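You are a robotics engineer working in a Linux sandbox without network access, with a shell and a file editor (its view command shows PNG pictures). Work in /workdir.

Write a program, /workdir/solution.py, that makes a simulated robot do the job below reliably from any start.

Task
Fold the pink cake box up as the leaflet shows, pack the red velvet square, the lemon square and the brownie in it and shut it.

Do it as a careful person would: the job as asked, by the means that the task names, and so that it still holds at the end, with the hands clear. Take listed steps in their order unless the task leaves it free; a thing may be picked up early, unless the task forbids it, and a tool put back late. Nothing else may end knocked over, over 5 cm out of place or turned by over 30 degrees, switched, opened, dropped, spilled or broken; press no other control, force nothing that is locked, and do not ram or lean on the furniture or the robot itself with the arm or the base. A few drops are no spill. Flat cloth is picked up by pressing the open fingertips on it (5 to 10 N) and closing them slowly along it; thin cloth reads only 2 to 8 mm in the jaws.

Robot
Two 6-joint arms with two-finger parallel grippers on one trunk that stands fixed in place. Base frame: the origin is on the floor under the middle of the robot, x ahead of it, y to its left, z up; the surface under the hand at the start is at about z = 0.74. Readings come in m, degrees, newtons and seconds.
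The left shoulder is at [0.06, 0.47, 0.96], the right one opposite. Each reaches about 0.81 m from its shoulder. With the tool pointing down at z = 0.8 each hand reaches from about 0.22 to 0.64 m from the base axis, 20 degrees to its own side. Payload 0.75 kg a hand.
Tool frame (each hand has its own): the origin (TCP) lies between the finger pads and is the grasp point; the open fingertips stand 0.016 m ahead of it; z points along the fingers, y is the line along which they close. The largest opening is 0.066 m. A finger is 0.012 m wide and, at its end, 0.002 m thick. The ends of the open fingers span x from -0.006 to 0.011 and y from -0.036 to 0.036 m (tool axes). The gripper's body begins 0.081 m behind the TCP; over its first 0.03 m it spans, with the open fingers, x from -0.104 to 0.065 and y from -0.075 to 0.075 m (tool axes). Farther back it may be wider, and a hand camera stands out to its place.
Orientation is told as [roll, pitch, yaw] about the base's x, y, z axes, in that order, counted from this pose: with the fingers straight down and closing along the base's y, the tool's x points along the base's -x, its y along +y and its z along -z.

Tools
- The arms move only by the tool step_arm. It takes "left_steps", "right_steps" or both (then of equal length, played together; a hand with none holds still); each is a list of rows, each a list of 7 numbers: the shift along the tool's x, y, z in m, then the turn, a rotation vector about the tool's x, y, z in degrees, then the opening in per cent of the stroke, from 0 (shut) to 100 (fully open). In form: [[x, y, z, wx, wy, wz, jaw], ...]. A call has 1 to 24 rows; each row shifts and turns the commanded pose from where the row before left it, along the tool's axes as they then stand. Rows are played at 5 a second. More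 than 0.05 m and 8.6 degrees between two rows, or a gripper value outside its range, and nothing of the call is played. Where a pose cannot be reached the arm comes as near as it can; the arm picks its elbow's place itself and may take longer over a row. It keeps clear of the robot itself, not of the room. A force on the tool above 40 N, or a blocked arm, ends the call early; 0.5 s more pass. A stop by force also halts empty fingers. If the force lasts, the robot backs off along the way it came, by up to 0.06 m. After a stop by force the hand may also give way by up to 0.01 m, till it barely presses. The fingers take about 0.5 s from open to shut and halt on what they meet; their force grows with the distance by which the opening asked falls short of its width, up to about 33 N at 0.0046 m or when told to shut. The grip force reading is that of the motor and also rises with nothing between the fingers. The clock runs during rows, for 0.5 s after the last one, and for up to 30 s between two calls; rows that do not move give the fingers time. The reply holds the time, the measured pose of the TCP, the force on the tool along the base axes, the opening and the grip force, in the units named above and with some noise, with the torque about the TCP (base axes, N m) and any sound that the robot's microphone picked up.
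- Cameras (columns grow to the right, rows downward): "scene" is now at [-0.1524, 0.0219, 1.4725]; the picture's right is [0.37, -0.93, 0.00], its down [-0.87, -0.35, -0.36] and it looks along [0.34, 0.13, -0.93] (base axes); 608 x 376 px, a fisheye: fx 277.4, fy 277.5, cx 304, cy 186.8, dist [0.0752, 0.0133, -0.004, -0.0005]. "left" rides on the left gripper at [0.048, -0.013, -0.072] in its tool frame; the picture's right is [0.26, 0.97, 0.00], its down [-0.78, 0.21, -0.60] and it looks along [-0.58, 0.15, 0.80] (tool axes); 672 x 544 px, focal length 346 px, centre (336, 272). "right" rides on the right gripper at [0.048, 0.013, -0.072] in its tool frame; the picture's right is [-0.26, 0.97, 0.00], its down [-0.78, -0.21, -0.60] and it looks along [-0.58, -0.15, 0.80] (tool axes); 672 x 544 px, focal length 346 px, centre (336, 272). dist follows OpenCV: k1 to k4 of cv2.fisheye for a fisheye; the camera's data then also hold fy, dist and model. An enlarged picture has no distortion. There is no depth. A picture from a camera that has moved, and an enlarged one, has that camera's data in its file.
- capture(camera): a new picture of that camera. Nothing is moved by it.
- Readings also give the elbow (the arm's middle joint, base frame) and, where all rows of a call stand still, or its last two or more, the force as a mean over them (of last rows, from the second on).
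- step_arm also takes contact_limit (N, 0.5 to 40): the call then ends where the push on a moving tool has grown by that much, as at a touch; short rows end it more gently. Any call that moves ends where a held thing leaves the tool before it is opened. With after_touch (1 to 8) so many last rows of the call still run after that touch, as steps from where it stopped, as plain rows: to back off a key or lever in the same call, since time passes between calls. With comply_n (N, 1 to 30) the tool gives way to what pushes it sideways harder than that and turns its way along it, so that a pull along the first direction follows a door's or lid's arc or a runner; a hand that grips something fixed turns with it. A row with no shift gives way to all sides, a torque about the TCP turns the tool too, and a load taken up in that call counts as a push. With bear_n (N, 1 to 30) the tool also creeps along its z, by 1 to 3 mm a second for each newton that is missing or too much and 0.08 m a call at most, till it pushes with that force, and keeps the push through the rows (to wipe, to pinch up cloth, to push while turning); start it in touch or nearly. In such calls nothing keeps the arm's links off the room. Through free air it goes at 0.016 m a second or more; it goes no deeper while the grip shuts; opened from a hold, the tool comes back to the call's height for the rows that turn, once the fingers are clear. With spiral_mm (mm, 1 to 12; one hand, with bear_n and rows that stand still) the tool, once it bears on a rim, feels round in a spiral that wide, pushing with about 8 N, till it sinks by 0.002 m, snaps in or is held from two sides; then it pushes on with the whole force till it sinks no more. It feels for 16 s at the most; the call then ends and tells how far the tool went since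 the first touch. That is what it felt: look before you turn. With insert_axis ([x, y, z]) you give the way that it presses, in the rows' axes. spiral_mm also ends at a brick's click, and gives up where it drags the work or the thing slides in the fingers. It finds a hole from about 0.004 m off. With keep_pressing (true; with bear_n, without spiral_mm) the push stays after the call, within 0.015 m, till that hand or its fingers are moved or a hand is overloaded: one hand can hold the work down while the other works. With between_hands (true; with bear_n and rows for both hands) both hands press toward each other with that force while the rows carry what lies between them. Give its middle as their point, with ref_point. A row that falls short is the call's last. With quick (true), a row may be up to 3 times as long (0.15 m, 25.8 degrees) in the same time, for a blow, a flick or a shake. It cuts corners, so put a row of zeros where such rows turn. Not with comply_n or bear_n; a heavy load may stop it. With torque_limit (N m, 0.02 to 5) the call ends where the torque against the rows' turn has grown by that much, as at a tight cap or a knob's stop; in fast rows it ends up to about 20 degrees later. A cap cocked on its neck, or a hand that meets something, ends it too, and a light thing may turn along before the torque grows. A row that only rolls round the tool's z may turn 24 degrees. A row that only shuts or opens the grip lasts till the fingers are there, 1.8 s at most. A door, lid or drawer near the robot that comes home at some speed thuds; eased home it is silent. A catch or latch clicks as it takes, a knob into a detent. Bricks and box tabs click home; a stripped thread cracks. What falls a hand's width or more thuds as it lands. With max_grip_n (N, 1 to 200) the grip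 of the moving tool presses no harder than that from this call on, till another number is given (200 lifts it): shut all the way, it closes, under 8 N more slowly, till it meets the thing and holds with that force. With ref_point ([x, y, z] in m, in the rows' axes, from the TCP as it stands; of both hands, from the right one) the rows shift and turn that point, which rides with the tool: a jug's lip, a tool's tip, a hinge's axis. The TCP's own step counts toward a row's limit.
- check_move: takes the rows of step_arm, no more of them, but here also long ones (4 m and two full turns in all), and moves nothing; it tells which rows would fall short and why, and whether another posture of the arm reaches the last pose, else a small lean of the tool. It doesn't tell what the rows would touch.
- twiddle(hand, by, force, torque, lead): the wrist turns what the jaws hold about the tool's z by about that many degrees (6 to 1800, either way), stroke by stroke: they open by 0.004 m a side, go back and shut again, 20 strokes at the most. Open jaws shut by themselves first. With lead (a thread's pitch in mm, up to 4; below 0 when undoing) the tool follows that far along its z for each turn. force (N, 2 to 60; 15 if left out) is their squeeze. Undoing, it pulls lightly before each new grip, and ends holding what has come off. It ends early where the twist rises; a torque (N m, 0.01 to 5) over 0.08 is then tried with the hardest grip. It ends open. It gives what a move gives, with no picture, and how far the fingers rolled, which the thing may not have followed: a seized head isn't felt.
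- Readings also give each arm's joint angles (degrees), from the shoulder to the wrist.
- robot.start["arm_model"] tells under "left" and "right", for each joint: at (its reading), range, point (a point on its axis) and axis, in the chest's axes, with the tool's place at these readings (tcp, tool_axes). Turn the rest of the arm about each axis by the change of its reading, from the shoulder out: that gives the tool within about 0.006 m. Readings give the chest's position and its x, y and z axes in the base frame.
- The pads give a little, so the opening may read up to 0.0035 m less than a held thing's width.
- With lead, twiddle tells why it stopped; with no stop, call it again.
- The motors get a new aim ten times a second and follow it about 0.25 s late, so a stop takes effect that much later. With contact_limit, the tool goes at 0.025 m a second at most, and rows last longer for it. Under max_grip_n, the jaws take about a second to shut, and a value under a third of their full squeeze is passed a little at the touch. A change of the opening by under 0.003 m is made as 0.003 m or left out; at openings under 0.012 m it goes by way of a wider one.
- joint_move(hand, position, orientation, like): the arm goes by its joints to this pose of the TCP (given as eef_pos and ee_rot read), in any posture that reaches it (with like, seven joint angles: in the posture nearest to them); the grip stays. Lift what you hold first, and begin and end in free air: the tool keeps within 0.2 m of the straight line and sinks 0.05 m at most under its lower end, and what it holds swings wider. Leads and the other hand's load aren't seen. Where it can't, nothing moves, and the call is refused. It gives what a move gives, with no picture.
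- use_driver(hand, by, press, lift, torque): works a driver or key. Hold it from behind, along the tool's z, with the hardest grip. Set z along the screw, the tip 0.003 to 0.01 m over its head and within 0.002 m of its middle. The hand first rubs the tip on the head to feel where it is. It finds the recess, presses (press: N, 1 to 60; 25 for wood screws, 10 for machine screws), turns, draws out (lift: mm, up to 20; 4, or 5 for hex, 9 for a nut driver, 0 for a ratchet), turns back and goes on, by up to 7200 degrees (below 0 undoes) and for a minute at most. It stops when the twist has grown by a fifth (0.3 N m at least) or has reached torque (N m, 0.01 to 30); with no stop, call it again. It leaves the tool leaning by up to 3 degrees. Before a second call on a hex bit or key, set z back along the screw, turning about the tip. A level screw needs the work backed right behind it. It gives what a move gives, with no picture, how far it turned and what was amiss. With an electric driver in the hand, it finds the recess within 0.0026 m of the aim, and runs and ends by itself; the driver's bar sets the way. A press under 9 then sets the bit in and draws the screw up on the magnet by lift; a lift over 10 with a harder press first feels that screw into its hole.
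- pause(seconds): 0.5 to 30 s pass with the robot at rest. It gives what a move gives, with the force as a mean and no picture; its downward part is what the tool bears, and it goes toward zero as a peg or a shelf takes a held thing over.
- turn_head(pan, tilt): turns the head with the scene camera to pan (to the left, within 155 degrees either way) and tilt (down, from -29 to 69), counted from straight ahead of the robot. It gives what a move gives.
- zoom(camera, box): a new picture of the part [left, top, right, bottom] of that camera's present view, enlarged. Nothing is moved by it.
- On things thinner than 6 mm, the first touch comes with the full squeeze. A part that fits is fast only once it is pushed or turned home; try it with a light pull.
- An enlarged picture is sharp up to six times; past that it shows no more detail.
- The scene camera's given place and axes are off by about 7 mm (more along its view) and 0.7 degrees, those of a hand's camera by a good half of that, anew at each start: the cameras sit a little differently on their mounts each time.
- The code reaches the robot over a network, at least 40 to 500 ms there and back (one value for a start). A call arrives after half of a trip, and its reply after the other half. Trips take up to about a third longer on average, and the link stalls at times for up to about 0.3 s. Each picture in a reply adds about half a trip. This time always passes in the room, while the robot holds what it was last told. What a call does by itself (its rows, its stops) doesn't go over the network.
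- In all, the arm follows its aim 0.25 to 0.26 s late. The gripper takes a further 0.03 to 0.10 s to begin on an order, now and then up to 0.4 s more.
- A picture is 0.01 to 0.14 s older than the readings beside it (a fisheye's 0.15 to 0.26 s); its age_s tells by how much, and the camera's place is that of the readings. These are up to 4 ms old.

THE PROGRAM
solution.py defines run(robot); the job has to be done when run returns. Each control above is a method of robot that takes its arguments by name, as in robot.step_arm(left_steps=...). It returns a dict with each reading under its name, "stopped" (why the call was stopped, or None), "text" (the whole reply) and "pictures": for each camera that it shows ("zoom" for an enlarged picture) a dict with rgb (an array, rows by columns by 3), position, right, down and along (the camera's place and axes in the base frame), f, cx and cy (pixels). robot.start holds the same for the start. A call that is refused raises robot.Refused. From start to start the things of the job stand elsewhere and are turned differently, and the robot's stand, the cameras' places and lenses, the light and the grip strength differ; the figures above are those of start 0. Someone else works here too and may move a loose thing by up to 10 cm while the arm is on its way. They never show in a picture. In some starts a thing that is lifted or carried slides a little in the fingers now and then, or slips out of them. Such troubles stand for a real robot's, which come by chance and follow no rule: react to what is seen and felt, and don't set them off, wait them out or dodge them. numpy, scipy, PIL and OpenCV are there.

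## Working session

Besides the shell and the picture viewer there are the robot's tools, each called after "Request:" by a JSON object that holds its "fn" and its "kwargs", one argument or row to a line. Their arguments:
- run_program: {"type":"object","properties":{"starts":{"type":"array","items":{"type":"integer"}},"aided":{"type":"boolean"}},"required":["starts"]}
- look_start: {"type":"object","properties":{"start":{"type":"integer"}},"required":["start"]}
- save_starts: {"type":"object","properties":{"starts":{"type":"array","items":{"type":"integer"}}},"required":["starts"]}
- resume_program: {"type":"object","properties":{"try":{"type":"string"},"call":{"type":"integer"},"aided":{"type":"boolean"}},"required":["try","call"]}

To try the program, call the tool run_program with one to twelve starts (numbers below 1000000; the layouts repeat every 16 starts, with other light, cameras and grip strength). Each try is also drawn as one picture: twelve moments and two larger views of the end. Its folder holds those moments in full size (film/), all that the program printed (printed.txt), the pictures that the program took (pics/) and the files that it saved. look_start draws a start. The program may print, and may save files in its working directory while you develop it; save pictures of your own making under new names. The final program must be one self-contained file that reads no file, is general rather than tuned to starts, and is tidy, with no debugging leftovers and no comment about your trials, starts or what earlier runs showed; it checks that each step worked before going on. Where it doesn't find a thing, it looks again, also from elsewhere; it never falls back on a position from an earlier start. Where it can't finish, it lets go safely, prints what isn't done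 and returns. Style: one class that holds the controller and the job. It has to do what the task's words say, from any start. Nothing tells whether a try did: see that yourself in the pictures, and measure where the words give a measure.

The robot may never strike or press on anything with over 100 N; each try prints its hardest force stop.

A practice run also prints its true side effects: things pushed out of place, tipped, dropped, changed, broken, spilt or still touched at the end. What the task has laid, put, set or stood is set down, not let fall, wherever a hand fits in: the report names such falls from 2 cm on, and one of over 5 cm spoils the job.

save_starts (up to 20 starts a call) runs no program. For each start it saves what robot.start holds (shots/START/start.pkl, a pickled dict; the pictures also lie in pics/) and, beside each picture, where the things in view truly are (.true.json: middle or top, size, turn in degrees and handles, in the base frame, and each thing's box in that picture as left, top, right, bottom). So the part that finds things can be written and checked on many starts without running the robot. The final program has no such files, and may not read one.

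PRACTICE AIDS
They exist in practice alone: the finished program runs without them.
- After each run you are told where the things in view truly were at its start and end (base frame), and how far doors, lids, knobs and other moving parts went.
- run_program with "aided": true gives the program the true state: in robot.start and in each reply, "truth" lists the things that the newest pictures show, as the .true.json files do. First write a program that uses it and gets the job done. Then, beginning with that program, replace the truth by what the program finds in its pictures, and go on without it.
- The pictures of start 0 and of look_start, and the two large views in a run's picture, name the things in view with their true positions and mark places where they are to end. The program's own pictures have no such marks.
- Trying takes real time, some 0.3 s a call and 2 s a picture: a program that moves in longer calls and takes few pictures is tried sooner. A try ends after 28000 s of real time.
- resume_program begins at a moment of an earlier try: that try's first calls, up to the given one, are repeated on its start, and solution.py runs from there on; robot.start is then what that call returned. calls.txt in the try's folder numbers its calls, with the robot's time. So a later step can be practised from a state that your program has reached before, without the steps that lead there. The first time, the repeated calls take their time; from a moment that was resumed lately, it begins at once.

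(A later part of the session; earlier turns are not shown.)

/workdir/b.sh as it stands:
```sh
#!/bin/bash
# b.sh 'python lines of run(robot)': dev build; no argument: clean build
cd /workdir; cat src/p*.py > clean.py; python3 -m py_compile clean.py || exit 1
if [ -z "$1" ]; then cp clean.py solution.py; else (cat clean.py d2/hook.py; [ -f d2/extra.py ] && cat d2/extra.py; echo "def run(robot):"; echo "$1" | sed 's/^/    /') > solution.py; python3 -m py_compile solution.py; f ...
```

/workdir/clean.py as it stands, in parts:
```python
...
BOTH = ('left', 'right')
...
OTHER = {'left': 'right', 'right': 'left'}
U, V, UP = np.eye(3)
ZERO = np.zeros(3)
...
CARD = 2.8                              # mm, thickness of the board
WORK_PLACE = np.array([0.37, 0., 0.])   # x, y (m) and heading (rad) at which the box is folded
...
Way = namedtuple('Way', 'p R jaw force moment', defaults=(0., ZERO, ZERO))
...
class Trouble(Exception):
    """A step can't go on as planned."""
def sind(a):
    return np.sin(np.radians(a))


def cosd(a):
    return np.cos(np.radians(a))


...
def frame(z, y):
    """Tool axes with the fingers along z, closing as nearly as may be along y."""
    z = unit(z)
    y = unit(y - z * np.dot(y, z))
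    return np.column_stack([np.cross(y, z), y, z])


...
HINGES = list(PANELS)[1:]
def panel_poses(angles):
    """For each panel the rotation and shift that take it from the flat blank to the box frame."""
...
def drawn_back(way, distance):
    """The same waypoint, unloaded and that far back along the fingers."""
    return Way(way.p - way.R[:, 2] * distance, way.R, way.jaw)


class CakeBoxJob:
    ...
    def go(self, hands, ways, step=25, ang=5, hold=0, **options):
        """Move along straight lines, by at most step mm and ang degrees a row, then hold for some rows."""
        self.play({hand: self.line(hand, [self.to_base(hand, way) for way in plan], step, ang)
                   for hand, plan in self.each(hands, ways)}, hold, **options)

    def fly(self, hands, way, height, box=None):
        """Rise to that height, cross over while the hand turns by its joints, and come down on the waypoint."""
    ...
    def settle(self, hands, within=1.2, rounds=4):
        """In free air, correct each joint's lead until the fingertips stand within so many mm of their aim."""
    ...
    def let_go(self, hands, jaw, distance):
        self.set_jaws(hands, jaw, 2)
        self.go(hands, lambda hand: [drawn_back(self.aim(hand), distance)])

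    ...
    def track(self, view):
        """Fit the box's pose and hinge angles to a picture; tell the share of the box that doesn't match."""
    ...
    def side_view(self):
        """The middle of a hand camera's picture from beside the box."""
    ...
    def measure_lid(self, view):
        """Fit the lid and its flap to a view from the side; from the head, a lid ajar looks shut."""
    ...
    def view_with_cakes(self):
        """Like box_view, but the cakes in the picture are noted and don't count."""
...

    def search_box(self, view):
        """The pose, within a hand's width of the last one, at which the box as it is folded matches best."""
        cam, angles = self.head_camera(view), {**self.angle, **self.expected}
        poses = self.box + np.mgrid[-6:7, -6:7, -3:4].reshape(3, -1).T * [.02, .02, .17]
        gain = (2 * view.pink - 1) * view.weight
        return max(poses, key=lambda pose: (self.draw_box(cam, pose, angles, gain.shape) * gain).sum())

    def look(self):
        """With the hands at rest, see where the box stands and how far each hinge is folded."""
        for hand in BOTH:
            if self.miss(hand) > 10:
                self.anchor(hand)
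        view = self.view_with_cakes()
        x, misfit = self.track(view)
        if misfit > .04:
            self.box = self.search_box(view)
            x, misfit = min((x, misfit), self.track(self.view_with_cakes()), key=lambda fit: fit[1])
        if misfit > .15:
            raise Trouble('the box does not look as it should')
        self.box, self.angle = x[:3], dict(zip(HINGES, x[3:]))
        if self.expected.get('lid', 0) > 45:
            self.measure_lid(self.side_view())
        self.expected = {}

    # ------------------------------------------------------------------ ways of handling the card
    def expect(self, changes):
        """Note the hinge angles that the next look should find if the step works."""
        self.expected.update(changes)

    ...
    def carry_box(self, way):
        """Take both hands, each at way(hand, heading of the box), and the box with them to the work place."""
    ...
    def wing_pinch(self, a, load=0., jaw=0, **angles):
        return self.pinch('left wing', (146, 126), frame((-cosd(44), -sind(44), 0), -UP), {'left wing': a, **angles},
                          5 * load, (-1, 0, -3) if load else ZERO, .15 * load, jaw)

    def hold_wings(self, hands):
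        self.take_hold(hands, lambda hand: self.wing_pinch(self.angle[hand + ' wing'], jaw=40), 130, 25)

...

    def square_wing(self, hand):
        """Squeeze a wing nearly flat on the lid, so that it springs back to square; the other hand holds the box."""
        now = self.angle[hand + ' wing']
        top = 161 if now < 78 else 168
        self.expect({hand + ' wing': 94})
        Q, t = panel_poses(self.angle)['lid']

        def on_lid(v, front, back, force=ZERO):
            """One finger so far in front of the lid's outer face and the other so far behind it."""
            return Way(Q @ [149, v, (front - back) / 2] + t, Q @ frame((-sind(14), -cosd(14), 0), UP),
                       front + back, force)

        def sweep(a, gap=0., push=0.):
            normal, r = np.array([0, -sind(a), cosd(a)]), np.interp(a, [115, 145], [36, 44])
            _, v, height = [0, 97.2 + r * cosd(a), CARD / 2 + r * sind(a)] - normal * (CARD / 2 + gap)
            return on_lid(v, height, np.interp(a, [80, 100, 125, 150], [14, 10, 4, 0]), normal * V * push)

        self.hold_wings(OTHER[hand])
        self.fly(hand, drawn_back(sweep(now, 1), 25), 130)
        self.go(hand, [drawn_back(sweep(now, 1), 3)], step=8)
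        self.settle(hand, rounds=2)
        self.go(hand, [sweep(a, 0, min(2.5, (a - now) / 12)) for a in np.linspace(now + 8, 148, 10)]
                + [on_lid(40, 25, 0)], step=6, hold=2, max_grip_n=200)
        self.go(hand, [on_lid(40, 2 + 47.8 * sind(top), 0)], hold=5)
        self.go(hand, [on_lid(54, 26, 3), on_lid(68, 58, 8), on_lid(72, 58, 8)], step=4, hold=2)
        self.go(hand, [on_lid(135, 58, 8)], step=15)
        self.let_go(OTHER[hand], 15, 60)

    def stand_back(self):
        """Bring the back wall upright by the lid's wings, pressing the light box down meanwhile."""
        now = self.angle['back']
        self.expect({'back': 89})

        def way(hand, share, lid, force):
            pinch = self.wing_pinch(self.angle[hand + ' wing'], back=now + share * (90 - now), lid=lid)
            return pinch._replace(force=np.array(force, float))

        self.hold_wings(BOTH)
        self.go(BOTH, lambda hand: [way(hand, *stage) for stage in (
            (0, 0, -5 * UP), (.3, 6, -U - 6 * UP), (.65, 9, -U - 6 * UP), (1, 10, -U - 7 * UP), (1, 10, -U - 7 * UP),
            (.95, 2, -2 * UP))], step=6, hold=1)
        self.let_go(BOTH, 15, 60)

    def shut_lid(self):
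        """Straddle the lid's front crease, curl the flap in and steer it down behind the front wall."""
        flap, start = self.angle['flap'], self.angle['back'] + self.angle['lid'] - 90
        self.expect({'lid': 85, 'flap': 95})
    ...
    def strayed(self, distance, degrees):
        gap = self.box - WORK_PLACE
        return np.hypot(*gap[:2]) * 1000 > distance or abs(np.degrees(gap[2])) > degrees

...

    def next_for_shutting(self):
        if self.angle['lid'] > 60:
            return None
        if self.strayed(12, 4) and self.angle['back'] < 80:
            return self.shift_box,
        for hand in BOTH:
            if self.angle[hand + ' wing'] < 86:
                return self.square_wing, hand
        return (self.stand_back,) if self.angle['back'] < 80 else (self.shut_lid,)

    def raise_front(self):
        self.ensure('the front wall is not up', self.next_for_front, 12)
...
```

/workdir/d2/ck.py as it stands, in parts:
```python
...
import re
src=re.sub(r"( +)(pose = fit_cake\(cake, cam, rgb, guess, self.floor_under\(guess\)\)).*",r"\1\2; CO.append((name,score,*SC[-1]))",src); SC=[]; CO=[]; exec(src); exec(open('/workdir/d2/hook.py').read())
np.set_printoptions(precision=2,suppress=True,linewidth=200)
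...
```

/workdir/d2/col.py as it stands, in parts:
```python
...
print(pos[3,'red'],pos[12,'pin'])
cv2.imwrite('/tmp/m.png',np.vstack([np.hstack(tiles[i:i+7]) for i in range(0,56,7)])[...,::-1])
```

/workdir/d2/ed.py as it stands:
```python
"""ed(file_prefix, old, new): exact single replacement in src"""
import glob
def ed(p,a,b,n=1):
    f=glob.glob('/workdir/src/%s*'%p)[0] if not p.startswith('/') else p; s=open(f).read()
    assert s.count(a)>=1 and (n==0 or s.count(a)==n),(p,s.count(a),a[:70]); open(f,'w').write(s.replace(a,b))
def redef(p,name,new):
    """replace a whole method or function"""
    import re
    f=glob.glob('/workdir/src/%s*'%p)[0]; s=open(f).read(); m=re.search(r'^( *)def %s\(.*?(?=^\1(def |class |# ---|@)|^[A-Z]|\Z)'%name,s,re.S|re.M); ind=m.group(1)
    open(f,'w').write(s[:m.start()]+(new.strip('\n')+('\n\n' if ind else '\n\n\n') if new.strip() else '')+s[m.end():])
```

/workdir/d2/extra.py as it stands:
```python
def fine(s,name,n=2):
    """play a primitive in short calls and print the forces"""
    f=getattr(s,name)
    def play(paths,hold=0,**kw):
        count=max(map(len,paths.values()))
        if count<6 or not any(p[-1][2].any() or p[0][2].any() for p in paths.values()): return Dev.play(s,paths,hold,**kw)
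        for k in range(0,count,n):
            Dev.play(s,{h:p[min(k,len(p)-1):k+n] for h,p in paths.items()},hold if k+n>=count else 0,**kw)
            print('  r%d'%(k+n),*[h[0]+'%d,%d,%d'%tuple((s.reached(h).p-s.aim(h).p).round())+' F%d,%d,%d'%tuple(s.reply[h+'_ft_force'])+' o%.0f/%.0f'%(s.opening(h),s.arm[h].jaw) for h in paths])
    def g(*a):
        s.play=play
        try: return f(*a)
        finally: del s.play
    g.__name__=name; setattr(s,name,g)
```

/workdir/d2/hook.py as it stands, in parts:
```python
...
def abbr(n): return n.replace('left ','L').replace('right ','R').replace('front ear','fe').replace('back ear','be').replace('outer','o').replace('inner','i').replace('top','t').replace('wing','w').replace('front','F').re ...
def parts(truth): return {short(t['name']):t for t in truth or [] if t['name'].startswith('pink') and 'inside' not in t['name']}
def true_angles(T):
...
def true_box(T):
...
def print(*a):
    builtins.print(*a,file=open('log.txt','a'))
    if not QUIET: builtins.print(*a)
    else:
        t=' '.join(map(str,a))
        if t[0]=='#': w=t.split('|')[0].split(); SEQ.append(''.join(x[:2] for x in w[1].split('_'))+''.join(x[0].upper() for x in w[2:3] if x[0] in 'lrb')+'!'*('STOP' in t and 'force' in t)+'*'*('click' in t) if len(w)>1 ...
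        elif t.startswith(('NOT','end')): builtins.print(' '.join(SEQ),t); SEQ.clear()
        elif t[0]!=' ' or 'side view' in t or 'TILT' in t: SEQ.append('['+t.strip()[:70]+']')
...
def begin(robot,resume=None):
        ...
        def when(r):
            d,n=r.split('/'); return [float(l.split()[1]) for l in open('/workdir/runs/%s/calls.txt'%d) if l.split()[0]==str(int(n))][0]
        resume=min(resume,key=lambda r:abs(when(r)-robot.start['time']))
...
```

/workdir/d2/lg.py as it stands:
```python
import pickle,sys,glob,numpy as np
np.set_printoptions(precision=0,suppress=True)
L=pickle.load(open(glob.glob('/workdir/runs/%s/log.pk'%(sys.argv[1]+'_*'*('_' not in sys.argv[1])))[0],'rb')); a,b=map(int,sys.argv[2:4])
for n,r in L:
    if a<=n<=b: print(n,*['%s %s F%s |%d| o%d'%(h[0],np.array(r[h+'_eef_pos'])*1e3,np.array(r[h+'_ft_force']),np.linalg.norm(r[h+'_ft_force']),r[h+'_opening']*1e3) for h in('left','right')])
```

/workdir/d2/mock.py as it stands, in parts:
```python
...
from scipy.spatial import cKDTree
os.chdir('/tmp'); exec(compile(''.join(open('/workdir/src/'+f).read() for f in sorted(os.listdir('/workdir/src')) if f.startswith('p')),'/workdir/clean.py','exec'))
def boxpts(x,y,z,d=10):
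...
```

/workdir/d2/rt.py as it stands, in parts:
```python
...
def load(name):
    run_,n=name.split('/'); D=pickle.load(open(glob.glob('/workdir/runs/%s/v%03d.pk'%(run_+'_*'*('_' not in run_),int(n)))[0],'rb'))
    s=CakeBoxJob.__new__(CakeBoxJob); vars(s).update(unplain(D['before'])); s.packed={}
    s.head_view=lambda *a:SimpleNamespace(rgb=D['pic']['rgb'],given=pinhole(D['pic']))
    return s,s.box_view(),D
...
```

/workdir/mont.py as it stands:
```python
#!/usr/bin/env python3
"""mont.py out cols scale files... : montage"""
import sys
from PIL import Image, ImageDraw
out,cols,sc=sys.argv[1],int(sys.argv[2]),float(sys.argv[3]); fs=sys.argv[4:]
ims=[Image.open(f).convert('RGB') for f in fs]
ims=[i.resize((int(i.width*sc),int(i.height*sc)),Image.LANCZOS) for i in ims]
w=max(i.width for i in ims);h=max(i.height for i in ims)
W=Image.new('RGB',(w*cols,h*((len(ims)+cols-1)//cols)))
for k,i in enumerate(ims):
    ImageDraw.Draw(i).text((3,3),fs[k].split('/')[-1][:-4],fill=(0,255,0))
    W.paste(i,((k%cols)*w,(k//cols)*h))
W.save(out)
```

Request:
{"fn": "resume_program", "kwargs": {
  "try": "110_start21",
  "call": 522,
  "aided": true
}}

```text
start 21: the program crashed; ended at 1416 s after 105 calls; force stops 1, the hardest at 40 N; side effects: none; picture: runs/112_start21/film.png
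truly, at the start (base frame, m): pink cake box middle [0.335, 0.01, 0.741], turned -100.0 degrees; red velvet square middle [0.286, 0.252, 0.755], turned 4.0 degrees; pink cake box inside top [0.339, 0.009, 0.743], turned -100.0 degrees; lemon square middle [0.524, 0.233, 0.754], turned 53.0 degrees; brownie middle [0.48, -0.317, 0.752], turned -157.0 degrees; pink cake box left wall top middle [0.364, 0.177, 0.741], turned to -0.0 degrees (shut 90.0, open 0.0); pink cake box left inner wall middle [0.37, 0.208, 0.741], turned to -0.0 degrees (shut 90.0, open 0.0); pink cake box left outer wall middle [0.359, 0.145, 0.741], turned to -0.0 degrees (shut 90.0, open 0.0); pink cake box left back ear middle [0.427, 0.12, 0.741], turned to 0.0 degrees (shut 90.0, open 0.0); pink cake box left front ear middle [0.286, 0.144, 0.741], turned to -0.0 degrees (shut 90.0, open 0.0); pink cake box left lid wing middle [0.497, 0.101, 0.741], turned to 0.0 degrees (shut 90.0, open 0.0); pink cake box right outer wall middle [0.312, -0.126, 0.741], turned to -0.0 degrees (shut 90.0, open 0.0); pink cake box right back ear middle [0.384, -0.124, 0.741], turned to 0.0 degrees (shut 90.0, open 0.0); pink cake box right wall top middle [0.306, -0.157, 0.741], turned to -0.0 degrees (shut 90.0, open 0.0); pink cake box right front ear middle [0.244, -0.1, 0.741], turned to -0.0 degrees (shut 90.0, open 0.0); pink cake box right inner wall middle [0.301, -0.188, 0.741], turned to 0.0 degrees (shut 90.0, open 0.0)
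truly, at the end (base frame, m): pink cake box middle [0.32, -0.012, 0.741], turned -86.0 degrees; red velvet square middle [0.319, -0.009, 0.758], turned -87.0 degrees; pink cake box inside top [0.324, -0.012, 0.743], turned -86.0 degrees; lemon square middle [0.32, 0.039, 0.757], turned 1.0 degrees; brownie middle [0.333, -0.067, 0.755], turned -84.0 degrees; butter cube middle [0.315, -0.433, 0.757], turned -85.0 degrees; butter plate middle [0.315, -0.46, 0.744], turned -90.0 degrees; butter cube middle [0.315, -0.487, 0.757], turned -94.0 degrees; creaming paddle middle [0.445, -0.46, 0.786], turned 0.0 degrees; push pop lid middle [0.43, 0.473, 0.754], turned -90.0 degrees; swirl-topped sponge middle [0.437, 0.572, 0.766], turned -90.0 degrees; pink cake box right lid wing middle [0.346, -0.112, 0.839], turned to 78.3 degrees (shut 90.0, open 0.0); pink cake box right wall top middle [0.328, -0.117, 0.8], turned to 82.3 degrees (shut 90.0, open 0.0); pink cake box left lid wing middle [0.331, 0.09, 0.839], turned to 79.1 degrees (shut 90.0, open 0.0); pink cake box right outer wall middle [0.328, -0.12, 0.771], turned to 89.6 degrees (shut 90.0, open 0.0); pink cake box right front ear middle [0.303, -0.119, 0.769], turned to 89.3 degrees (shut 90.0, open 0.0)
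truly, parts that move: pink cake box left wall top turns from 90 (shut) to 0 (open) degrees: -0 at the start, -1.6 to 101.1 on the way, 83.4 at the end; pink cake box left inner wall turns from 90 (shut) to 0 (open) degrees: -0 at the start, -0 to 110.6 on the way, 95.9 at the end; pink cake box left outer wall turns from 90 (shut) to 0 (open) degrees: -0 at the start, -0.1 to 90.6 on the way, 89.6 at the end; pink cake box left back ear turns from 90 (shut) to 0 (open) degrees: 0 at the start, -22.6 to 99.1 on the way, 89.3 at the end; pink cake box left front ear turns from 90 (shut) to 0 (open) degrees: -0 at the start, -0 to 138.3 on the way, 89.3 at the end; pink cake box left lid wing turns from 90 (shut) to 0 (open) degrees: 0 at the start, 0 to 164.3 on the way, 79.1 at the end; pink cake box right outer wall turns from 90 (shut) to 0 (open) degrees: -0 at the start, -0 to 90.6 on the way, 89.6 at the end; pink cake box right back ear turns from 90 (shut) to 0 (open) degrees: 0 at the start, -22.6 to 130.6 on the way, 89.3 at the end
#523 gather_cake l |  | 0,1,-0 
     red 1,3,-1 (-2,2,-1) | lem 8,49,-3 (5,50,-4) | bro 9,-53,2 (7,-52,2)
#539 square_wing l | Lw92 | -2,0,0 
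#555 square_wing r | Rw91? | 0,1,2 
#565 stand_back | B94? | 10,1,3 
#574 shut_lid | B86? lid85? fl95? Lw99(79) Rw95(78) | 24,-5,3 ERR[54.1  1.2 -0.3] m49
#575 shut_lid | lid79? fl95? | 25,-5,3 ERR[54.4  1.4 -0.3] m47
     side view: lid 52 flap 68 (5.3)
shut_lid: a hand did not get to its place
#589 shut_lid | lid124? fl-23? | -1,-8,8 ERR[52.1  2.2 -0.2] m82
#590 shut_lid | lid69? fl34? | -6,-9,8 ERR[46.9  1.9 -0.1] m47
     side view: lid 26 flap 48 (6.1)
#600 shut_lid | lid81? fl95? | -5,-8,6 ERR[47.6  1.5 -0. ] m47
#601 shut_lid | lid81? fl95? | -5,-8,6 ERR[47.7  1.5  0. ] m46
     side view: lid 26 flap 47 (5.2)
#611 shut_lid | lid90? fl52? | -2,-8,5 ERR[51.1  1.7 -0.2] m41
#612 shut_lid | lid93? fl95? | -4,-8,5 ERR[48.9  1.7 -0.1] m43
     side view: lid 25 flap 47 (5.0)
#623 shut_lid | lid91? fl95? | 1,-9,5 ERR[49.9  1.4 -0.3] m44
#624 shut_lid | lid98? fl19? | 2,-9,5 ERR[50.9  1.5 -0.2] m48
     side view: lid 25 flap 47 (5.0)
NOT DONE: dev limit 
end #627 sim 1416s real 307s cpu 30s
Traceback (most recent call last):
  File "solution.py", line 1920, in run
    for h in BOTH: s.clicked[h]=False; s.attempt(s.seat_tab,h); s.peek(); A=true_angles(parts(s.robot.truth)); print({abbr(n):a for n,a in A.items()})
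                                       ~~~~~~~~~^^^^^^^^^^^^^^
  File "solution.py", line 1843, in attempt
    if s.tries>getattr(s,'limit',99): raise Trouble('dev limit')
                                      ^^^^^^^^^^^^^^^^^^^^^^^^^^
<run_path>.Trouble: dev limit
```

```bash
cd /workdir && ls runs/112_start21/ runs/112_start21/pics | grep -v json | tr '\n' ' '; cat > d2/pm.py <<'E'
"""montage of saved views with true angles: pm.py RUN n1 n2 ..."""
import pickle,sys,glob,cv2,numpy as np
exec(open('/workdir/clean.py').read()); exec(open('/workdir/d2/hook.py').read()); print=builtins.print
d=glob.glob('/workdir/runs/%s'%(sys.argv[1]+'_*'*('_' not in sys.argv[1])))[0]; ims=[]
for n in sys.argv[2:]:
    f=glob.glob('%s/[vhc]%03d.pk'%(d,int(n)))[0]; P=pickle.load(open(f,'rb')); im=cv2.resize(np.ascontiguousarray(P['pic']['rgb'][...,::-1]),(480,480) if P['pic']['rgb'].shape[0]==P['pic']['rgb'].shape[1] else (593,480))[:,:480].copy() if 0 else cv2.resize(P['pic']['rgb'][...,::-1],(500,int(500*P['pic']['rgb'].shape[0]/P['pic']['rgb'].shape[1])))
    im=cv2.copyMakeBorder(im[:500],0,500-min(500,len(im)),0,0,0); cv2.putText(im,n,(5,20),0,.7,(0,255,255),2); ims.append(im)
    T=parts(P['truth']); A=true_angles(T); print(n,{abbr(k):round(v) for k,v in A.items() if k in('front','back','lid','flap') or 'wing' in k},(true_box(T)-WORK_PLACE)*[1e3,1e3,57.3] if 'base' in T else '')
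while len(ims)%3 and len(ims)>3: ims.append(ims[0]*0)
cv2.imwrite('/tmp/m.png',np.vstack([np.hstack(ims[i:i+3]) for i in range(0,len(ims),3)]))
E
echo; python3 d2/pm.py 112 539 555 565 574 577 600; python3 d2/lg.py 112 556 573 | cut -c1-150
```

```text
runs/112_start21/: calls.txt film film.png h577.pk h592.pk h603.pk h614.pk h626.pk lag.pk log.pk log.txt pics printed.txt s539.pkl s555.pkl s565.pkl s578.pkl s593.pkl s604.pkl s615.pkl s627.pkl solution.py v523.pk v539.pk v555.pk v565.pk v574.pk v575.pk v589.pk v590.pk v600.pk v601.pk v611.pk v612.pk v623.pk v624.pk  runs/112_start21/pics: 583_zoom.png 584_zoom.png 600_zoom.png 617_zoom.png 627_zoom.png 637_zoom.png 638_zoom.png 640_left.png 652_zoom.png 653_zoom.png 655_left.png 664_zoom.png 665_zoom.png 667_left.png 675_zoom.png 676_zoom.png 678_left.png 688_zoom.png 689_zoom.png 691_left.png 
539 {'Rw': 55, 'Lw': 90} [-4. -3.  0.]
555 {'Lw': 90} [-1.6 -2.   2. ]
565 {'Lw': 89, 'Rw': 90} [ 8. -2.  3.]
574 {'Rw': 78, 'Lw': 79} [-31.  -8.   3.]
577 {'Lw': 79, 'fl': 70, 'lid': 5, 'B': 91, 'F': 91} [-30.8  -8.1   2.9]
600 {'Rw': 78, 'Lw': 79, 'F': 91} [-53.9 -11.2   5.7]
556 l [393.  93. 898.] F[-7. 12.  1.] |13| o40 r [ 406. -106.  898.] F[-7. -9.  1.] |11| o40
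557 l [410.  95. 863.] F[-7. 10.  3.] |12| o40 r [ 420. -106.  864.] F[-10. -10.   2.] |14| o40
558 l [412.  96. 864.] F[  6. -10.  -2.] |12| o40 r [ 421. -105.  862.] F[ -9. -12.   3.] |15| o40
559 l [411.  97. 862.] F[  8. -13.  -3.] |15| o40 r [ 420. -104.  861.] F[10. 14. -3.] |17| o40
560 l [411.  97. 861.] F[ 4. -7.  0.] |8| o2 r [ 419. -103.  861.] F[ 9. 14.  1.] |16| o2
561 l [366.  95. 848.] F[-0. -3. -1.] |2| o2 r [ 378. -109.  848.] F[-2.  3. -1.] |3| o2
562 l [369.  97. 849.] F[-0. -2. -7.] |7| o15 r [ 382. -109.  852.] F[ 0.  1. -8.] |7| o15
563 l [326.  95. 894.] F[  6. -11.  -5.] |13| o15 r [ 342. -110.  896.] F[ 6. 12. -6.] |14| o15
564 l [334. 366. 919.] F[12. -5. -0.] |12| o15 r [ 329. -374.  920.] F[12.  4.  1.] |12| o15
566 l [421.  68. 918.] F[-2.  1.  4.] |4| o41 r [434. -75. 924.] F[5. 1. 4.] |6| o41
567 l [421.  69. 916.] F[14. -9. -1.] |16| o41 r [432. -73. 918.] F[1. 1. 3.] |3| o41
568 l [421.  70. 916.] F[ 9. -6. -2.] |10| o41 r [432. -73. 918.] F[ 6.  4. -4.] |8| o41
569 l [358.  77. 818.] F[ 11. -10.  -5.] |15| o48 r [370. -82. 821.] F[11.  9. -5.] |15| o50
570 l [354.  76. 818.] F[10. -9. -6.] |14| o48 r [366. -81. 821.] F[11. 10. -5.] |15| o47
571 l [338.  79. 803.] F[ 4. -2.  6.] |7| o63 r [349. -87. 807.] F[4. 2. 6.] |7| o63
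572 l [347.  72. 873.] F[-2.  8. -9.] |12| o63 r [356. -82. 874.] F[ -1.  -8. -10.] |12| o63
573 l [334. 367. 919.] F[ 8. -4. -4.] |9| o63 r [ 329. -374.  919.] F[10.  3. -4.] |11| o63
```

View /tmp/m.png

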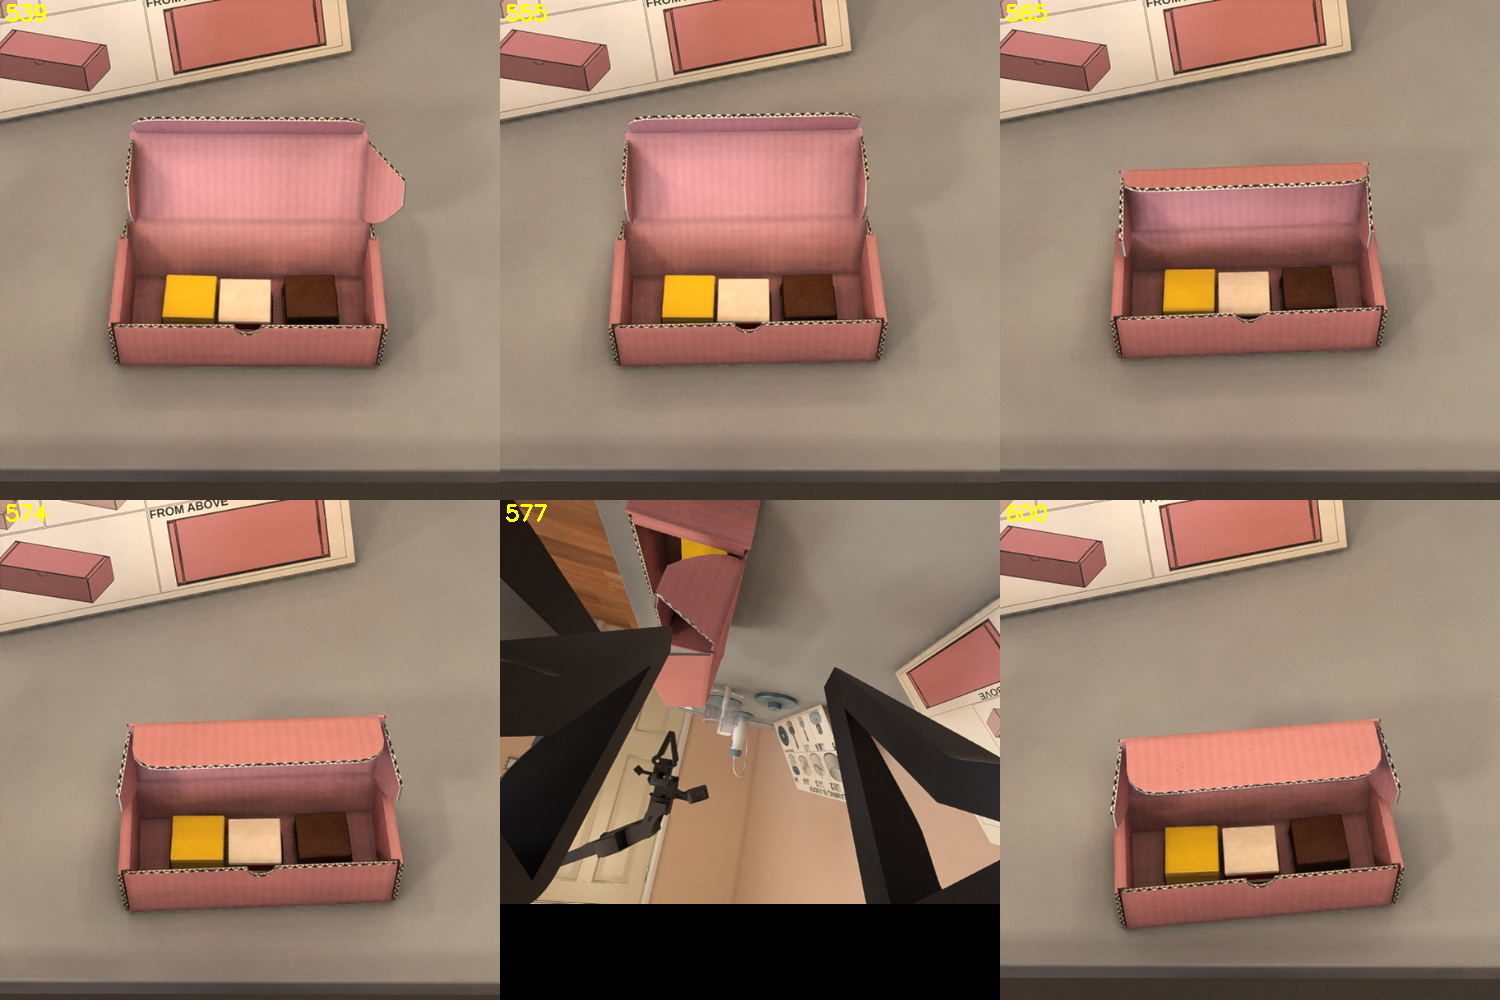

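```bash
cd /workdir
grep -ho " m[0-9]*$" runs/110_*/log.txt | sort | uniq -c; cat > /tmp/e1.py <<'E'
exec(open('d2/ed.py').read())
redef('p4','square_wing','''
    def square_wing(self, hand):
        """Squeeze a wing flat on the lid. It springs back to a little past square, and so clears the side wall."""
        now = self.angle[hand + ' wing']
        self.expect({hand + ' wing': 100})
        Q, t = panel_poses(self.angle)['lid']

        def on_lid(v, front, back, force=ZERO):
            """One finger so far in front of the lid's outer face and the other so far behind it."""
            return Way(Q @ [149, v, (front - back) / 2] + t, Q @ frame((-sind(14), -cosd(14), 0), UP),
                       front + back, force)

        def sweep(a, gap=0., push=0.):
            normal = np.array([0, -sind(a), cosd(a)])
            _, v, height = [0, 97.2 + 36 * cosd(a), CARD / 2 + 36 * sind(a)] - normal * (CARD / 2 + gap)
            return on_lid(v, height, np.interp(a, [80, 100, 125, 160], [14, 10, 4, 0]), normal * V * push)

        self.hold_wings(OTHER[hand])
        self.fly(hand, drawn_back(sweep(now, 1), 25), 130)
        self.go(hand, [drawn_back(sweep(now, 1), 3)], step=8)
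        self.settle(hand, rounds=2)
        self.go(hand, [sweep(a, 0, min(2.5, (a - now) / 12)) for a in np.linspace(now + 8, 160, 11)]
                + [on_lid(61, 4, -4)], step=6, hold=6, max_grip_n=200)
        self.go(hand, [on_lid(63, 23, 3), on_lid(68, 58, 8)], step=4, hold=2)
        self.go(hand, [on_lid(135, 58, 8)], step=15)
        self.let_go(OTHER[hand], 15, 60)
''')
redef('p4','stand_back','''
    def stand_back(self):
        """Take the box to the work place by the lid's wings, press it down there and bring its back wall upright."""
        now = self.angle['back']
        self.expect({'back': 89})

        def way(hand, share=0., lid=0, force=ZERO):
            pinch = self.wing_pinch(self.angle[hand + ' wing'], back=now + share * (90 - now), lid=lid)
            return pinch._replace(force=force)

        self.hold_wings(BOTH)
        if self.strayed(12, 4):
            self.carry_box(lambda hand, _: way(hand))
        self.go(BOTH, lambda hand: [way(hand, *stage) for stage in (
            (0, 0, -5 * UP), (.3, 6, -U - 6 * UP), (.65, 9, -U - 6 * UP), (1, 10, -U - 7 * UP), (1, 10, -U - 7 * UP),
            (.95, 2, -2 * UP))], step=6, hold=1)
        self.let_go(BOTH, 15, 60)
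''')
redef('p6','next_for_shutting','''
    def next_for_shutting(self):
        if self.angle['lid'] > 60:
            return None
        if self.strayed(16, 5):
            return (self.shift_box,) if self.angle['back'] < 80 else (self.stand_back,)
        for hand in BOTH:
            if self.angle[hand + ' wing'] < 94:
                return self.square_wing, hand
        return (self.stand_back,) if self.angle['back'] < 80 else (self.shut_lid,)
''')
ed('p3','''        view = self.view_with_cakes()
        x, misfit = self.track(view)
        if misfit > .04:
            self.box = self.search_box(view)
            x, misfit = min((x, misfit), self.track(self.view_with_cakes()), key=lambda fit: fit[1])
        if misfit > .15:
            raise Trouble('the box does not look as it should')
        self.box, self.angle = x[:3], dict(zip(HINGES, x[3:]))
        if self.expected.get('lid', 0) > 45:
            self.measure_lid(self.side_view())
        self.expected = {}
''','''        view, last = self.view_with_cakes(), self.box
        x, misfit = self.track(view)
        # If that fits badly, the box may have been pushed away, with the step done or not.
        for self.expected in (self.expected, {name: self.angle[name] for name in self.expected}):
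            if misfit > .025:
                self.box = self.search_box(view, last)
                x, misfit = min((x, misfit), self.track(self.view_with_cakes()), key=lambda fit: fit[1])
        if misfit > .15:
            raise Trouble('the box does not look as it should')
        self.box, self.angle, self.expected = x[:3], dict(zip(HINGES, x[3:])), {}
        if self.angle['lid'] > 25:
            self.measure_lid(self.side_view())
''')
ed('p3','''    def search_box(self, view):
''','''    def search_box(self, view, last):
''')
ed('p3',"poses = self.box + np.mgrid[-6:7","poses = last + np.mgrid[-6:7")
E
python3 /tmp/e1.py && python3 d2/mock.py -40 -8 3 square_wing stand_back; cat d2/rt.py | cut -c1-250
```

```text
   square_wing:1301 table 10
   square_wing:1303 table 8
   square_wing:1305 table 9
   square_wing:1301 table 10
   square_wing:1303 table 8
   square_wing:1305 table 9
rows 456
"""re-run the tracker on saved views: rt.py [-s] RUN/N ..."""
import sys,pickle,glob
sys.path.insert(0,'/workdir/d2')
G={}; exec(open('/workdir/clean.py').read()+open('/workdir/d2/hook.py').read(),G); globals().update(G)
def load(name):
    run_,n=name.split('/'); D=pickle.load(open(glob.glob('/workdir/runs/%s/v%03d.pk'%(run_+'_*'*('_' not in run_),int(n)))[0],'rb'))
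    s=CakeBoxJob.__new__(CakeBoxJob); vars(s).update(unplain(D['before'])); s.packed={}
    s.head_view=lambda *a:SimpleNamespace(rgb=D['pic']['rgb'],given=pinhole(D['pic']))
    return s,s.box_view(),D
def overlay(s,view,x):
    im=view.rgb.copy(); o,R=s.box_frame(x[:3]); cam=s.head_camera(view); P=panel_poses(dict(zip(HINGES,x[3:])))
    for n,p in PANELS.items():
        X=np.c_[p.shape,np.full(len(p.shape),CARD)]@P[n][0].T+P[n][1]; cv2.polylines(im,[np.int32(project(cam,o+X@R.T/1000)*8)],True,(0,0,255),1,cv2.LINE_AA,3)
    return im
if __name__=='__main__':
    ims=[]
    for name in [a for a in sys.argv[1:] if a[0]!='-']:
        s,view,D=load(name); t=time.time(); x,m=s.track(view); T=parts(D['truth']); TA=true_angles(T); A=dict(zip(HINGES,x[3:]))
        print(name,D['tag'],'m%.0f'%(m*1e3),'%.1fs'%(time.time()-t),(x[:3]-true_box(T))*[1e3,1e3,57.3] if 'base' in T else '',*['%s%d(%s)'%(abbr(n),round(A[n]),round(TA[n]) if n in TA else '?') for n in HINGES if abs(A[n]-TA.get(n,0))>4])
        ims.append(overlay(s,view,x))
        if '-r' in sys.argv:
            n=len(view.pink); dr=np.hstack([s.draw_box(c,x[:3],A,(n,n)) for c in [s.head_camera(view)]]); ims[-1]=np.uint8(np.clip(np.dstack([view.pink,dr,1-view.weight]),0,1)*255)
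    if '-s' in sys.argv: cv2.imwrite('/tmp/rt.png',np.hstack([cv2.resize(i,(640,640)) for i in ims[:3]])[...,::-1])
    if '-r' in sys.argv: cv2.imwrite('/tmp/rt.png',cv2.resize(np.vstack(ims),None,fx=1.3,fy=1.3)[...,::-1])
```

```bash
cd /workdir && python3 - <<'E'
exec(open('d2/ed.py').read())
ed('p6','''        if self.angle['lid'] > 60:
            return None
''','''        if self.angle['lid'] > 25:
            return (self.shut_lid,) if self.angle['lid'] < 60 else None
''')
E
head -3 runs/112_start21/calls.txt; sed -n '576,580p' runs/112_start21/calls.txt | cut -c1-100
./b.sh "a=begin(robot,'112_start21/565'); s=begin(robot,'112_start21/578'); s.box,s.angle=a.box,a.angle; s.expected=dict(lid=85,flap=95); s.limit=9; s.look(); play(s,'shut'); s.limit=99
for h in BOTH: s.clicked[h]=False; s.attempt(s.seat_tab,h); s.peek(); A=true_angles(parts(s.robot.truth)); print({abbr(n):a for n,a in A.items()})"
```

```text
1 0.8 s joint_move
2 1.7 s joint_move
3 5.0 s step_arm
576 1260.7 s step_arm
577 1260.8 s capture
578 1265.8 s step_arm
579 1270.4 s step_arm
580 1271.4 s step_arm
```

Request:
{"fn": "resume_program", "kwargs": {
  "try": "112_start21",
  "call": 578,
  "aided": true
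}}

```text
start 21: the program ran to its end; ended at 1598 s after 149 calls; force stops 0; side effects: none; picture: runs/113_start21/film.png
truly, at the start (base frame, m): pink cake box middle [0.335, 0.01, 0.741], turned -100.0 degrees; red velvet square middle [0.286, 0.252, 0.755], turned 4.0 degrees; pink cake box inside top [0.339, 0.009, 0.743], turned -100.0 degrees; lemon square middle [0.524, 0.233, 0.754], turned 53.0 degrees; brownie middle [0.48, -0.317, 0.752], turned -157.0 degrees; pink cake box left wall top middle [0.364, 0.177, 0.741], turned to -0.0 degrees (shut 90.0, open 0.0); pink cake box left inner wall middle [0.37, 0.208, 0.741], turned to -0.0 degrees (shut 90.0, open 0.0); pink cake box left outer wall middle [0.359, 0.145, 0.741], turned to -0.0 degrees (shut 90.0, open 0.0); pink cake box left back ear middle [0.427, 0.12, 0.741], turned to 0.0 degrees (shut 90.0, open 0.0); pink cake box left front ear middle [0.286, 0.144, 0.741], turned to -0.0 degrees (shut 90.0, open 0.0); pink cake box left lid wing middle [0.497, 0.101, 0.741], turned to 0.0 degrees (shut 90.0, open 0.0); pink cake box right outer wall middle [0.312, -0.126, 0.741], turned to -0.0 degrees (shut 90.0, open 0.0); pink cake box right back ear middle [0.384, -0.124, 0.741], turned to 0.0 degrees (shut 90.0, open 0.0); pink cake box right wall top middle [0.306, -0.157, 0.741], turned to -0.0 degrees (shut 90.0, open 0.0); pink cake box right front ear middle [0.244, -0.1, 0.741], turned to -0.0 degrees (shut 90.0, open 0.0); pink cake box right inner wall middle [0.301, -0.188, 0.741], turned to 0.0 degrees (shut 90.0, open 0.0)
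truly, at the end (base frame, m): pink cake box middle [0.384, 0.027, 0.741], turned -92.0 degrees; red velvet square middle [0.386, 0.023, 0.758], turned -94.0 degrees; pink cake box inside top [0.388, 0.027, 0.743], turned -92.0 degrees; lemon square middle [0.395, 0.072, 0.757], turned -6.0 degrees; brownie middle [0.396, -0.036, 0.755], turned -89.0 degrees; butter cube middle [0.315, -0.433, 0.757], turned -85.0 degrees; butter plate middle [0.315, -0.46, 0.744], turned -90.0 degrees; butter cube middle [0.315, -0.487, 0.757], turned -94.0 degrees; creaming paddle middle [0.445, -0.46, 0.786], turned 0.0 degrees; push pop lid middle [0.43, 0.473, 0.754], turned -90.0 degrees; push pop lid middle [0.52, 0.473, 0.754], turned -90.0 degrees; pink cake box left wall top middle [0.387, 0.132, 0.8], turned to 82.3 degrees (shut 90.0, open 0.0); pink cake box left lid wing middle [0.407, 0.121, 0.84], turned to 97.0 degrees (shut 90.0, open 0.0); swirl-topped sponge middle [0.437, 0.572, 0.766], turned -90.0 degrees; pink cake box left front ear middle [0.362, 0.133, 0.769], turned to 89.3 degrees (shut 90.0, open 0.0); pink cake box left outer wall middle [0.387, 0.135, 0.771], turned to 89.6 degrees (shut 90.0, open 0.0)
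truly, parts that move: pink cake box left wall top turns from 90 (shut) to 0 (open) degrees: -0 at the start, -0 to 82.3 on the way, 82.3 at the end; pink cake box left inner wall turns from 90 (shut) to 0 (open) degrees: -0 at the start, -0 to 97 on the way, 96.9 at the end; pink cake box left outer wall turns from 90 (shut) to 0 (open) degrees: -0 at the start, -0 to 89.6 on the way, 89.6 at the end; pink cake box left back ear turns from 90 (shut) to 0 (open) degrees: 0 at the start, 0 to 0 on the way, 0 at the end; pink cake box left front ear turns from 90 (shut) to 0 (open) degrees: -0 at the start, -0 to 89.3 on the way, 89.3 at the end; pink cake box left lid wing turns from 90 (shut) to 0 (open) degrees: 0 at the start, 0 to 172 on the way, 97 at the end; pink cake box right outer wall turns from 90 (shut) to 0 (open) degrees: -0 at the start, -0 to 90.1 on the way, 89.6 at the end; pink cake box right back ear turns from 90 (shut) to 0 (open) degrees: 0 at the start, 0 to 0 on the way, 0 at the end
#579 shut_lid | lid82? fl95? | 24,-5,3 ERR[54.4  1.3 -0.2] m48
#580 shut_lid | lid83? fl95? | 25,-5,3 ERR[55.   1.4 -0.4] m49
#581 shut_lid | B97? lid-5? fl75? | -29,-5,3 
#593 stand_back | Lw87 | 4,1,-0 
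#609 square_wing l | Lw99 Rw87 | 4,-2,1 
#625 square_wing r | Li96 Rw92? | 3,8,-0 
#641 square_wing r | fl86? Rw98? | 2,15,-1 
#650 shut_lid | B91? lid56? fl50? Lw101(81) | 20,16,1 ERR[57.7  3.6  0.5] m45
#651 shut_lid | lid84? fl39? | 22,16,0 ERR[59.9  3.6  0.3] m44
#652 shut_lid | B100? lid-10? fl78? | -37,14,0 m7
#664 stand_back | Lw97 Rw95 | 10,0,-0 
#673 shut_lid | F83? B94? lid85? fl38? Lw97(78) Rw95(81) | 24,0,-0 ERR[60.3  2.4  0.1] m53
#674 shut_lid | lid89? fl29? | 24,0,-0 ERR[60.5  2.3  0.4] m67
#675 shut_lid | F91? B103? lid-14? fl82? | -35,-1,-0 m14
#687 stand_back | Lw99 Rw92 | 11,1,0 
#703 square_wing r | Rw98? | 9,12,-3 
NOT DONE: dev limit 
end #703 sim 1559s real 421s cpu 32s
seat_tab: a hand did not get to its place
On the way out: a hand did not get to its place
#713 seat_tab l | fl88? | 9,12,-3 
     | | d-2,-1,0 t0
{'Lt': 82.3, 'Lw': 97.3, 'Lfe': 89.3, 'Lo': 89.6, 'Li': 97.0, 'F': np.float64(90.57215355734465)}
#726 seat_tab r |  | 16,30,-1 
     | | d-1,-1,0 t0
{'Lt': 82.3, 'Lw': 97.0, 'Lfe': 89.3, 'Lo': 89.6, 'Li': 96.9, 'F': np.float64(90.57258970215378)}
```

```bash
cd /workdir && ./b.sh "s=begin(robot,'110_start21/522'); s.limit=4; s.look(); s.watch('shut_lid',5,at=(10,0,80),half=56); play(s,'shut')"
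```

```text
(no output)
```

Request:
{"fn": "resume_program", "kwargs": {
  "try": "110_start21",
  "call": 522,
  "aided": true
}}

```text
start 21: the program ran to its end; ended at 1257 s after 62 calls; force stops 0; side effects: none; picture: runs/114_start21/film.png
truly, at the start (base frame, m): pink cake box middle [0.335, 0.01, 0.741], turned -100.0 degrees; red velvet square middle [0.286, 0.252, 0.755], turned 4.0 degrees; pink cake box inside top [0.339, 0.009, 0.743], turned -100.0 degrees; lemon square middle [0.524, 0.233, 0.754], turned 53.0 degrees; brownie middle [0.48, -0.317, 0.752], turned -157.0 degrees; pink cake box left wall top middle [0.364, 0.177, 0.741], turned to -0.0 degrees (shut 90.0, open 0.0); pink cake box left inner wall middle [0.37, 0.208, 0.741], turned to -0.0 degrees (shut 90.0, open 0.0); pink cake box left outer wall middle [0.359, 0.145, 0.741], turned to -0.0 degrees (shut 90.0, open 0.0); pink cake box left back ear middle [0.427, 0.12, 0.741], turned to 0.0 degrees (shut 90.0, open 0.0); pink cake box left front ear middle [0.286, 0.144, 0.741], turned to -0.0 degrees (shut 90.0, open 0.0); pink cake box left lid wing middle [0.497, 0.101, 0.741], turned to 0.0 degrees (shut 90.0, open 0.0); pink cake box right outer wall middle [0.312, -0.126, 0.741], turned to -0.0 degrees (shut 90.0, open 0.0); pink cake box right back ear middle [0.384, -0.124, 0.741], turned to 0.0 degrees (shut 90.0, open 0.0); pink cake box right wall top middle [0.306, -0.157, 0.741], turned to -0.0 degrees (shut 90.0, open 0.0); pink cake box right front ear middle [0.244, -0.1, 0.741], turned to -0.0 degrees (shut 90.0, open 0.0); pink cake box right inner wall middle [0.301, -0.188, 0.741], turned to 0.0 degrees (shut 90.0, open 0.0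)
truly, at the end (base frame, m): pink cake box middle [0.338, -0.009, 0.741], turned -88.0 degrees; red velvet square middle [0.342, -0.003, 0.758], turned -93.0 degrees; pink cake box inside top [0.342, -0.009, 0.743], turned -88.0 degrees; lemon square middle [0.346, 0.043, 0.757], turned -3.0 degrees; brownie middle [0.347, -0.061, 0.755], turned -88.0 degrees; butter cube middle [0.315, -0.433, 0.757], turned -85.0 degrees; butter plate middle [0.315, -0.46, 0.744], turned -90.0 degrees; butter cube middle [0.315, -0.487, 0.757], turned -94.0 degrees; creaming paddle middle [0.445, -0.46, 0.786], turned 0.0 degrees; push pop lid middle [0.43, 0.473, 0.754], turned -90.0 degrees; swirl-topped sponge middle [0.437, 0.572, 0.766], turned -90.0 degrees; pink cake box right lid wing middle [0.361, -0.107, 0.84], turned to 84.3 degrees (shut 90.0, open 0.0); pink cake box right wall top middle [0.341, -0.114, 0.8], turned to 82.1 degrees (shut 90.0, open 0.0); pink cake box left lid wing middle [0.355, 0.087, 0.84], turned to 93.9 degrees (shut 90.0, open 0.0); pink cake box left wall top middle [0.335, 0.097, 0.8], turned to 82.2 degrees (shut 90.0, open 0.0); pink cake box right outer wall middle [0.342, -0.117, 0.771], turned to 89.6 degrees (shut 90.0, open 0.0)
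truly, parts that move: pink cake box left wall top turns from 90 (shut) to 0 (open) degrees: -0 at the start, -0 to 82.2 on the way, 82.2 at the end; pink cake box left inner wall turns from 90 (shut) to 0 (open) degrees: -0 at the start, -0 to 97 on the way, 97 at the end; pink cake box left outer wall turns from 90 (shut) to 0 (open) degrees: -0 at the start, -0 to 89.6 on the way, 89.6 at the end; pink cake box left back ear turns from 90 (shut) to 0 (open) degrees: 0 at the start, 0 to 89.3 on the way, 89.3 at the end; pink cake box left front ear turns from 90 (shut) to 0 (open) degrees: -0 at the start, -0 to 89.3 on the way, 89.3 at the end; pink cake box left lid wing turns from 90 (shut) to 0 (open) degrees: 0 at the start, 0 to 172 on the way, 93.9 at the end; pink cake box right outer wall turns from 90 (shut) to 0 (open) degrees: -0 at the start, -0 to 89.6 on the way, 89.6 at the end; pink cake box right back ear turns from 90 (shut) to 0 (open) degrees: 0 at the start, 0 to 89.2 on the way, 89.2 at the end
#523 gather_cake l |  | 0,1,-0 
     red 1,3,-1 (-0,4,4) | lem 8,49,-3 (5,50,-3) | bro 9,-53,2 (7,-52,2)
#539 square_wing l | Lw95 | -2,-3,1 
#553 square_wing r | Rw94 | 2,-1,1 
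#563 stand_back | B93? | 13,-2,1 
   L1356.0  | fl95 lid10 Li97 Ri97 | d-1,-1,0 t0 l-1,2,-6 F12,-9,-1 o39 r1,3,-5 F17,11,-1 o39
   L1356.1  | fl127 lid12 | d-1,-2,0 t0 l0,4,-6 F12,-6,0 o43 r1,3,-3 F12,8,-2 o42
   L1356.2  | Lw80 Rw84 lid4 fl116 | d-13,-2,1 t0 l1,8,-6 F10,-6,-1 o55 r2,6,-6 F13,8,-1 o54
   L1356.3  | lid2 | d-24,-2,1 t0 l-4,9,-16 F11,-9,-5 o52 r-1,6,-11 F10,8,-5 o54
   L1356.4  | | d-37,-2,2 t0 l-4,8,-14 F10,-9,-5 o49 r-1,4,-8 F11,10,-4 o49
   L1358.0  | | d-49,-2,2 t0 l-5,13,-17 F3,-1,5 o64 r-3,10,-16 F4,0,7 o64
   L1359.0  | Lw107 F88 | d-40,-2,0 t3 l3,6,-7 F-1,8,-9 o64 r3,7,-6 F-1,-9,-10 o64
#582 shut_lid | B88? lid88? fl95? Rw101(84) | 29,-4,2 ERR[59.6  2.8 -0.4] m54
#583 shut_lid | lid93? fl43? | 32,-4,2 ERR[62.7  2.9 -0.4] m53
#584 shut_lid | B97? lid-7? fl76? | -29,-6,2 
NOT DONE: dev limit 
end #584 sim 1249s real 161s cpu 12s
```

```bash
cd /workdir && ls runs/114_start21/pics/*.png | tr '\n' ' '; python3 mont.py /tmp/m.png 3 0.7 $(ls runs/114_start21/pics/*zoom.png | tail -n +5 | head -9)
```

```text
runs/114_start21/pics/584_zoom.png runs/114_start21/pics/585_zoom.png runs/114_start21/pics/601_zoom.png runs/114_start21/pics/616_zoom.png runs/114_start21/pics/626_zoom.png runs/114_start21/pics/631_zoom.png runs/114_start21/pics/633_zoom.png runs/114_start21/pics/635_zoom.png runs/114_start21/pics/637_zoom.png runs/114_start21/pics/639_zoom.png runs/114_start21/pics/641_zoom.png runs/114_start21/pics/643_zoom.png runs/114_start21/pics/645_zoom.png runs/114_start21/pics/646_zoom.png runs/114_start21/pics/647_zoom.png 
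```

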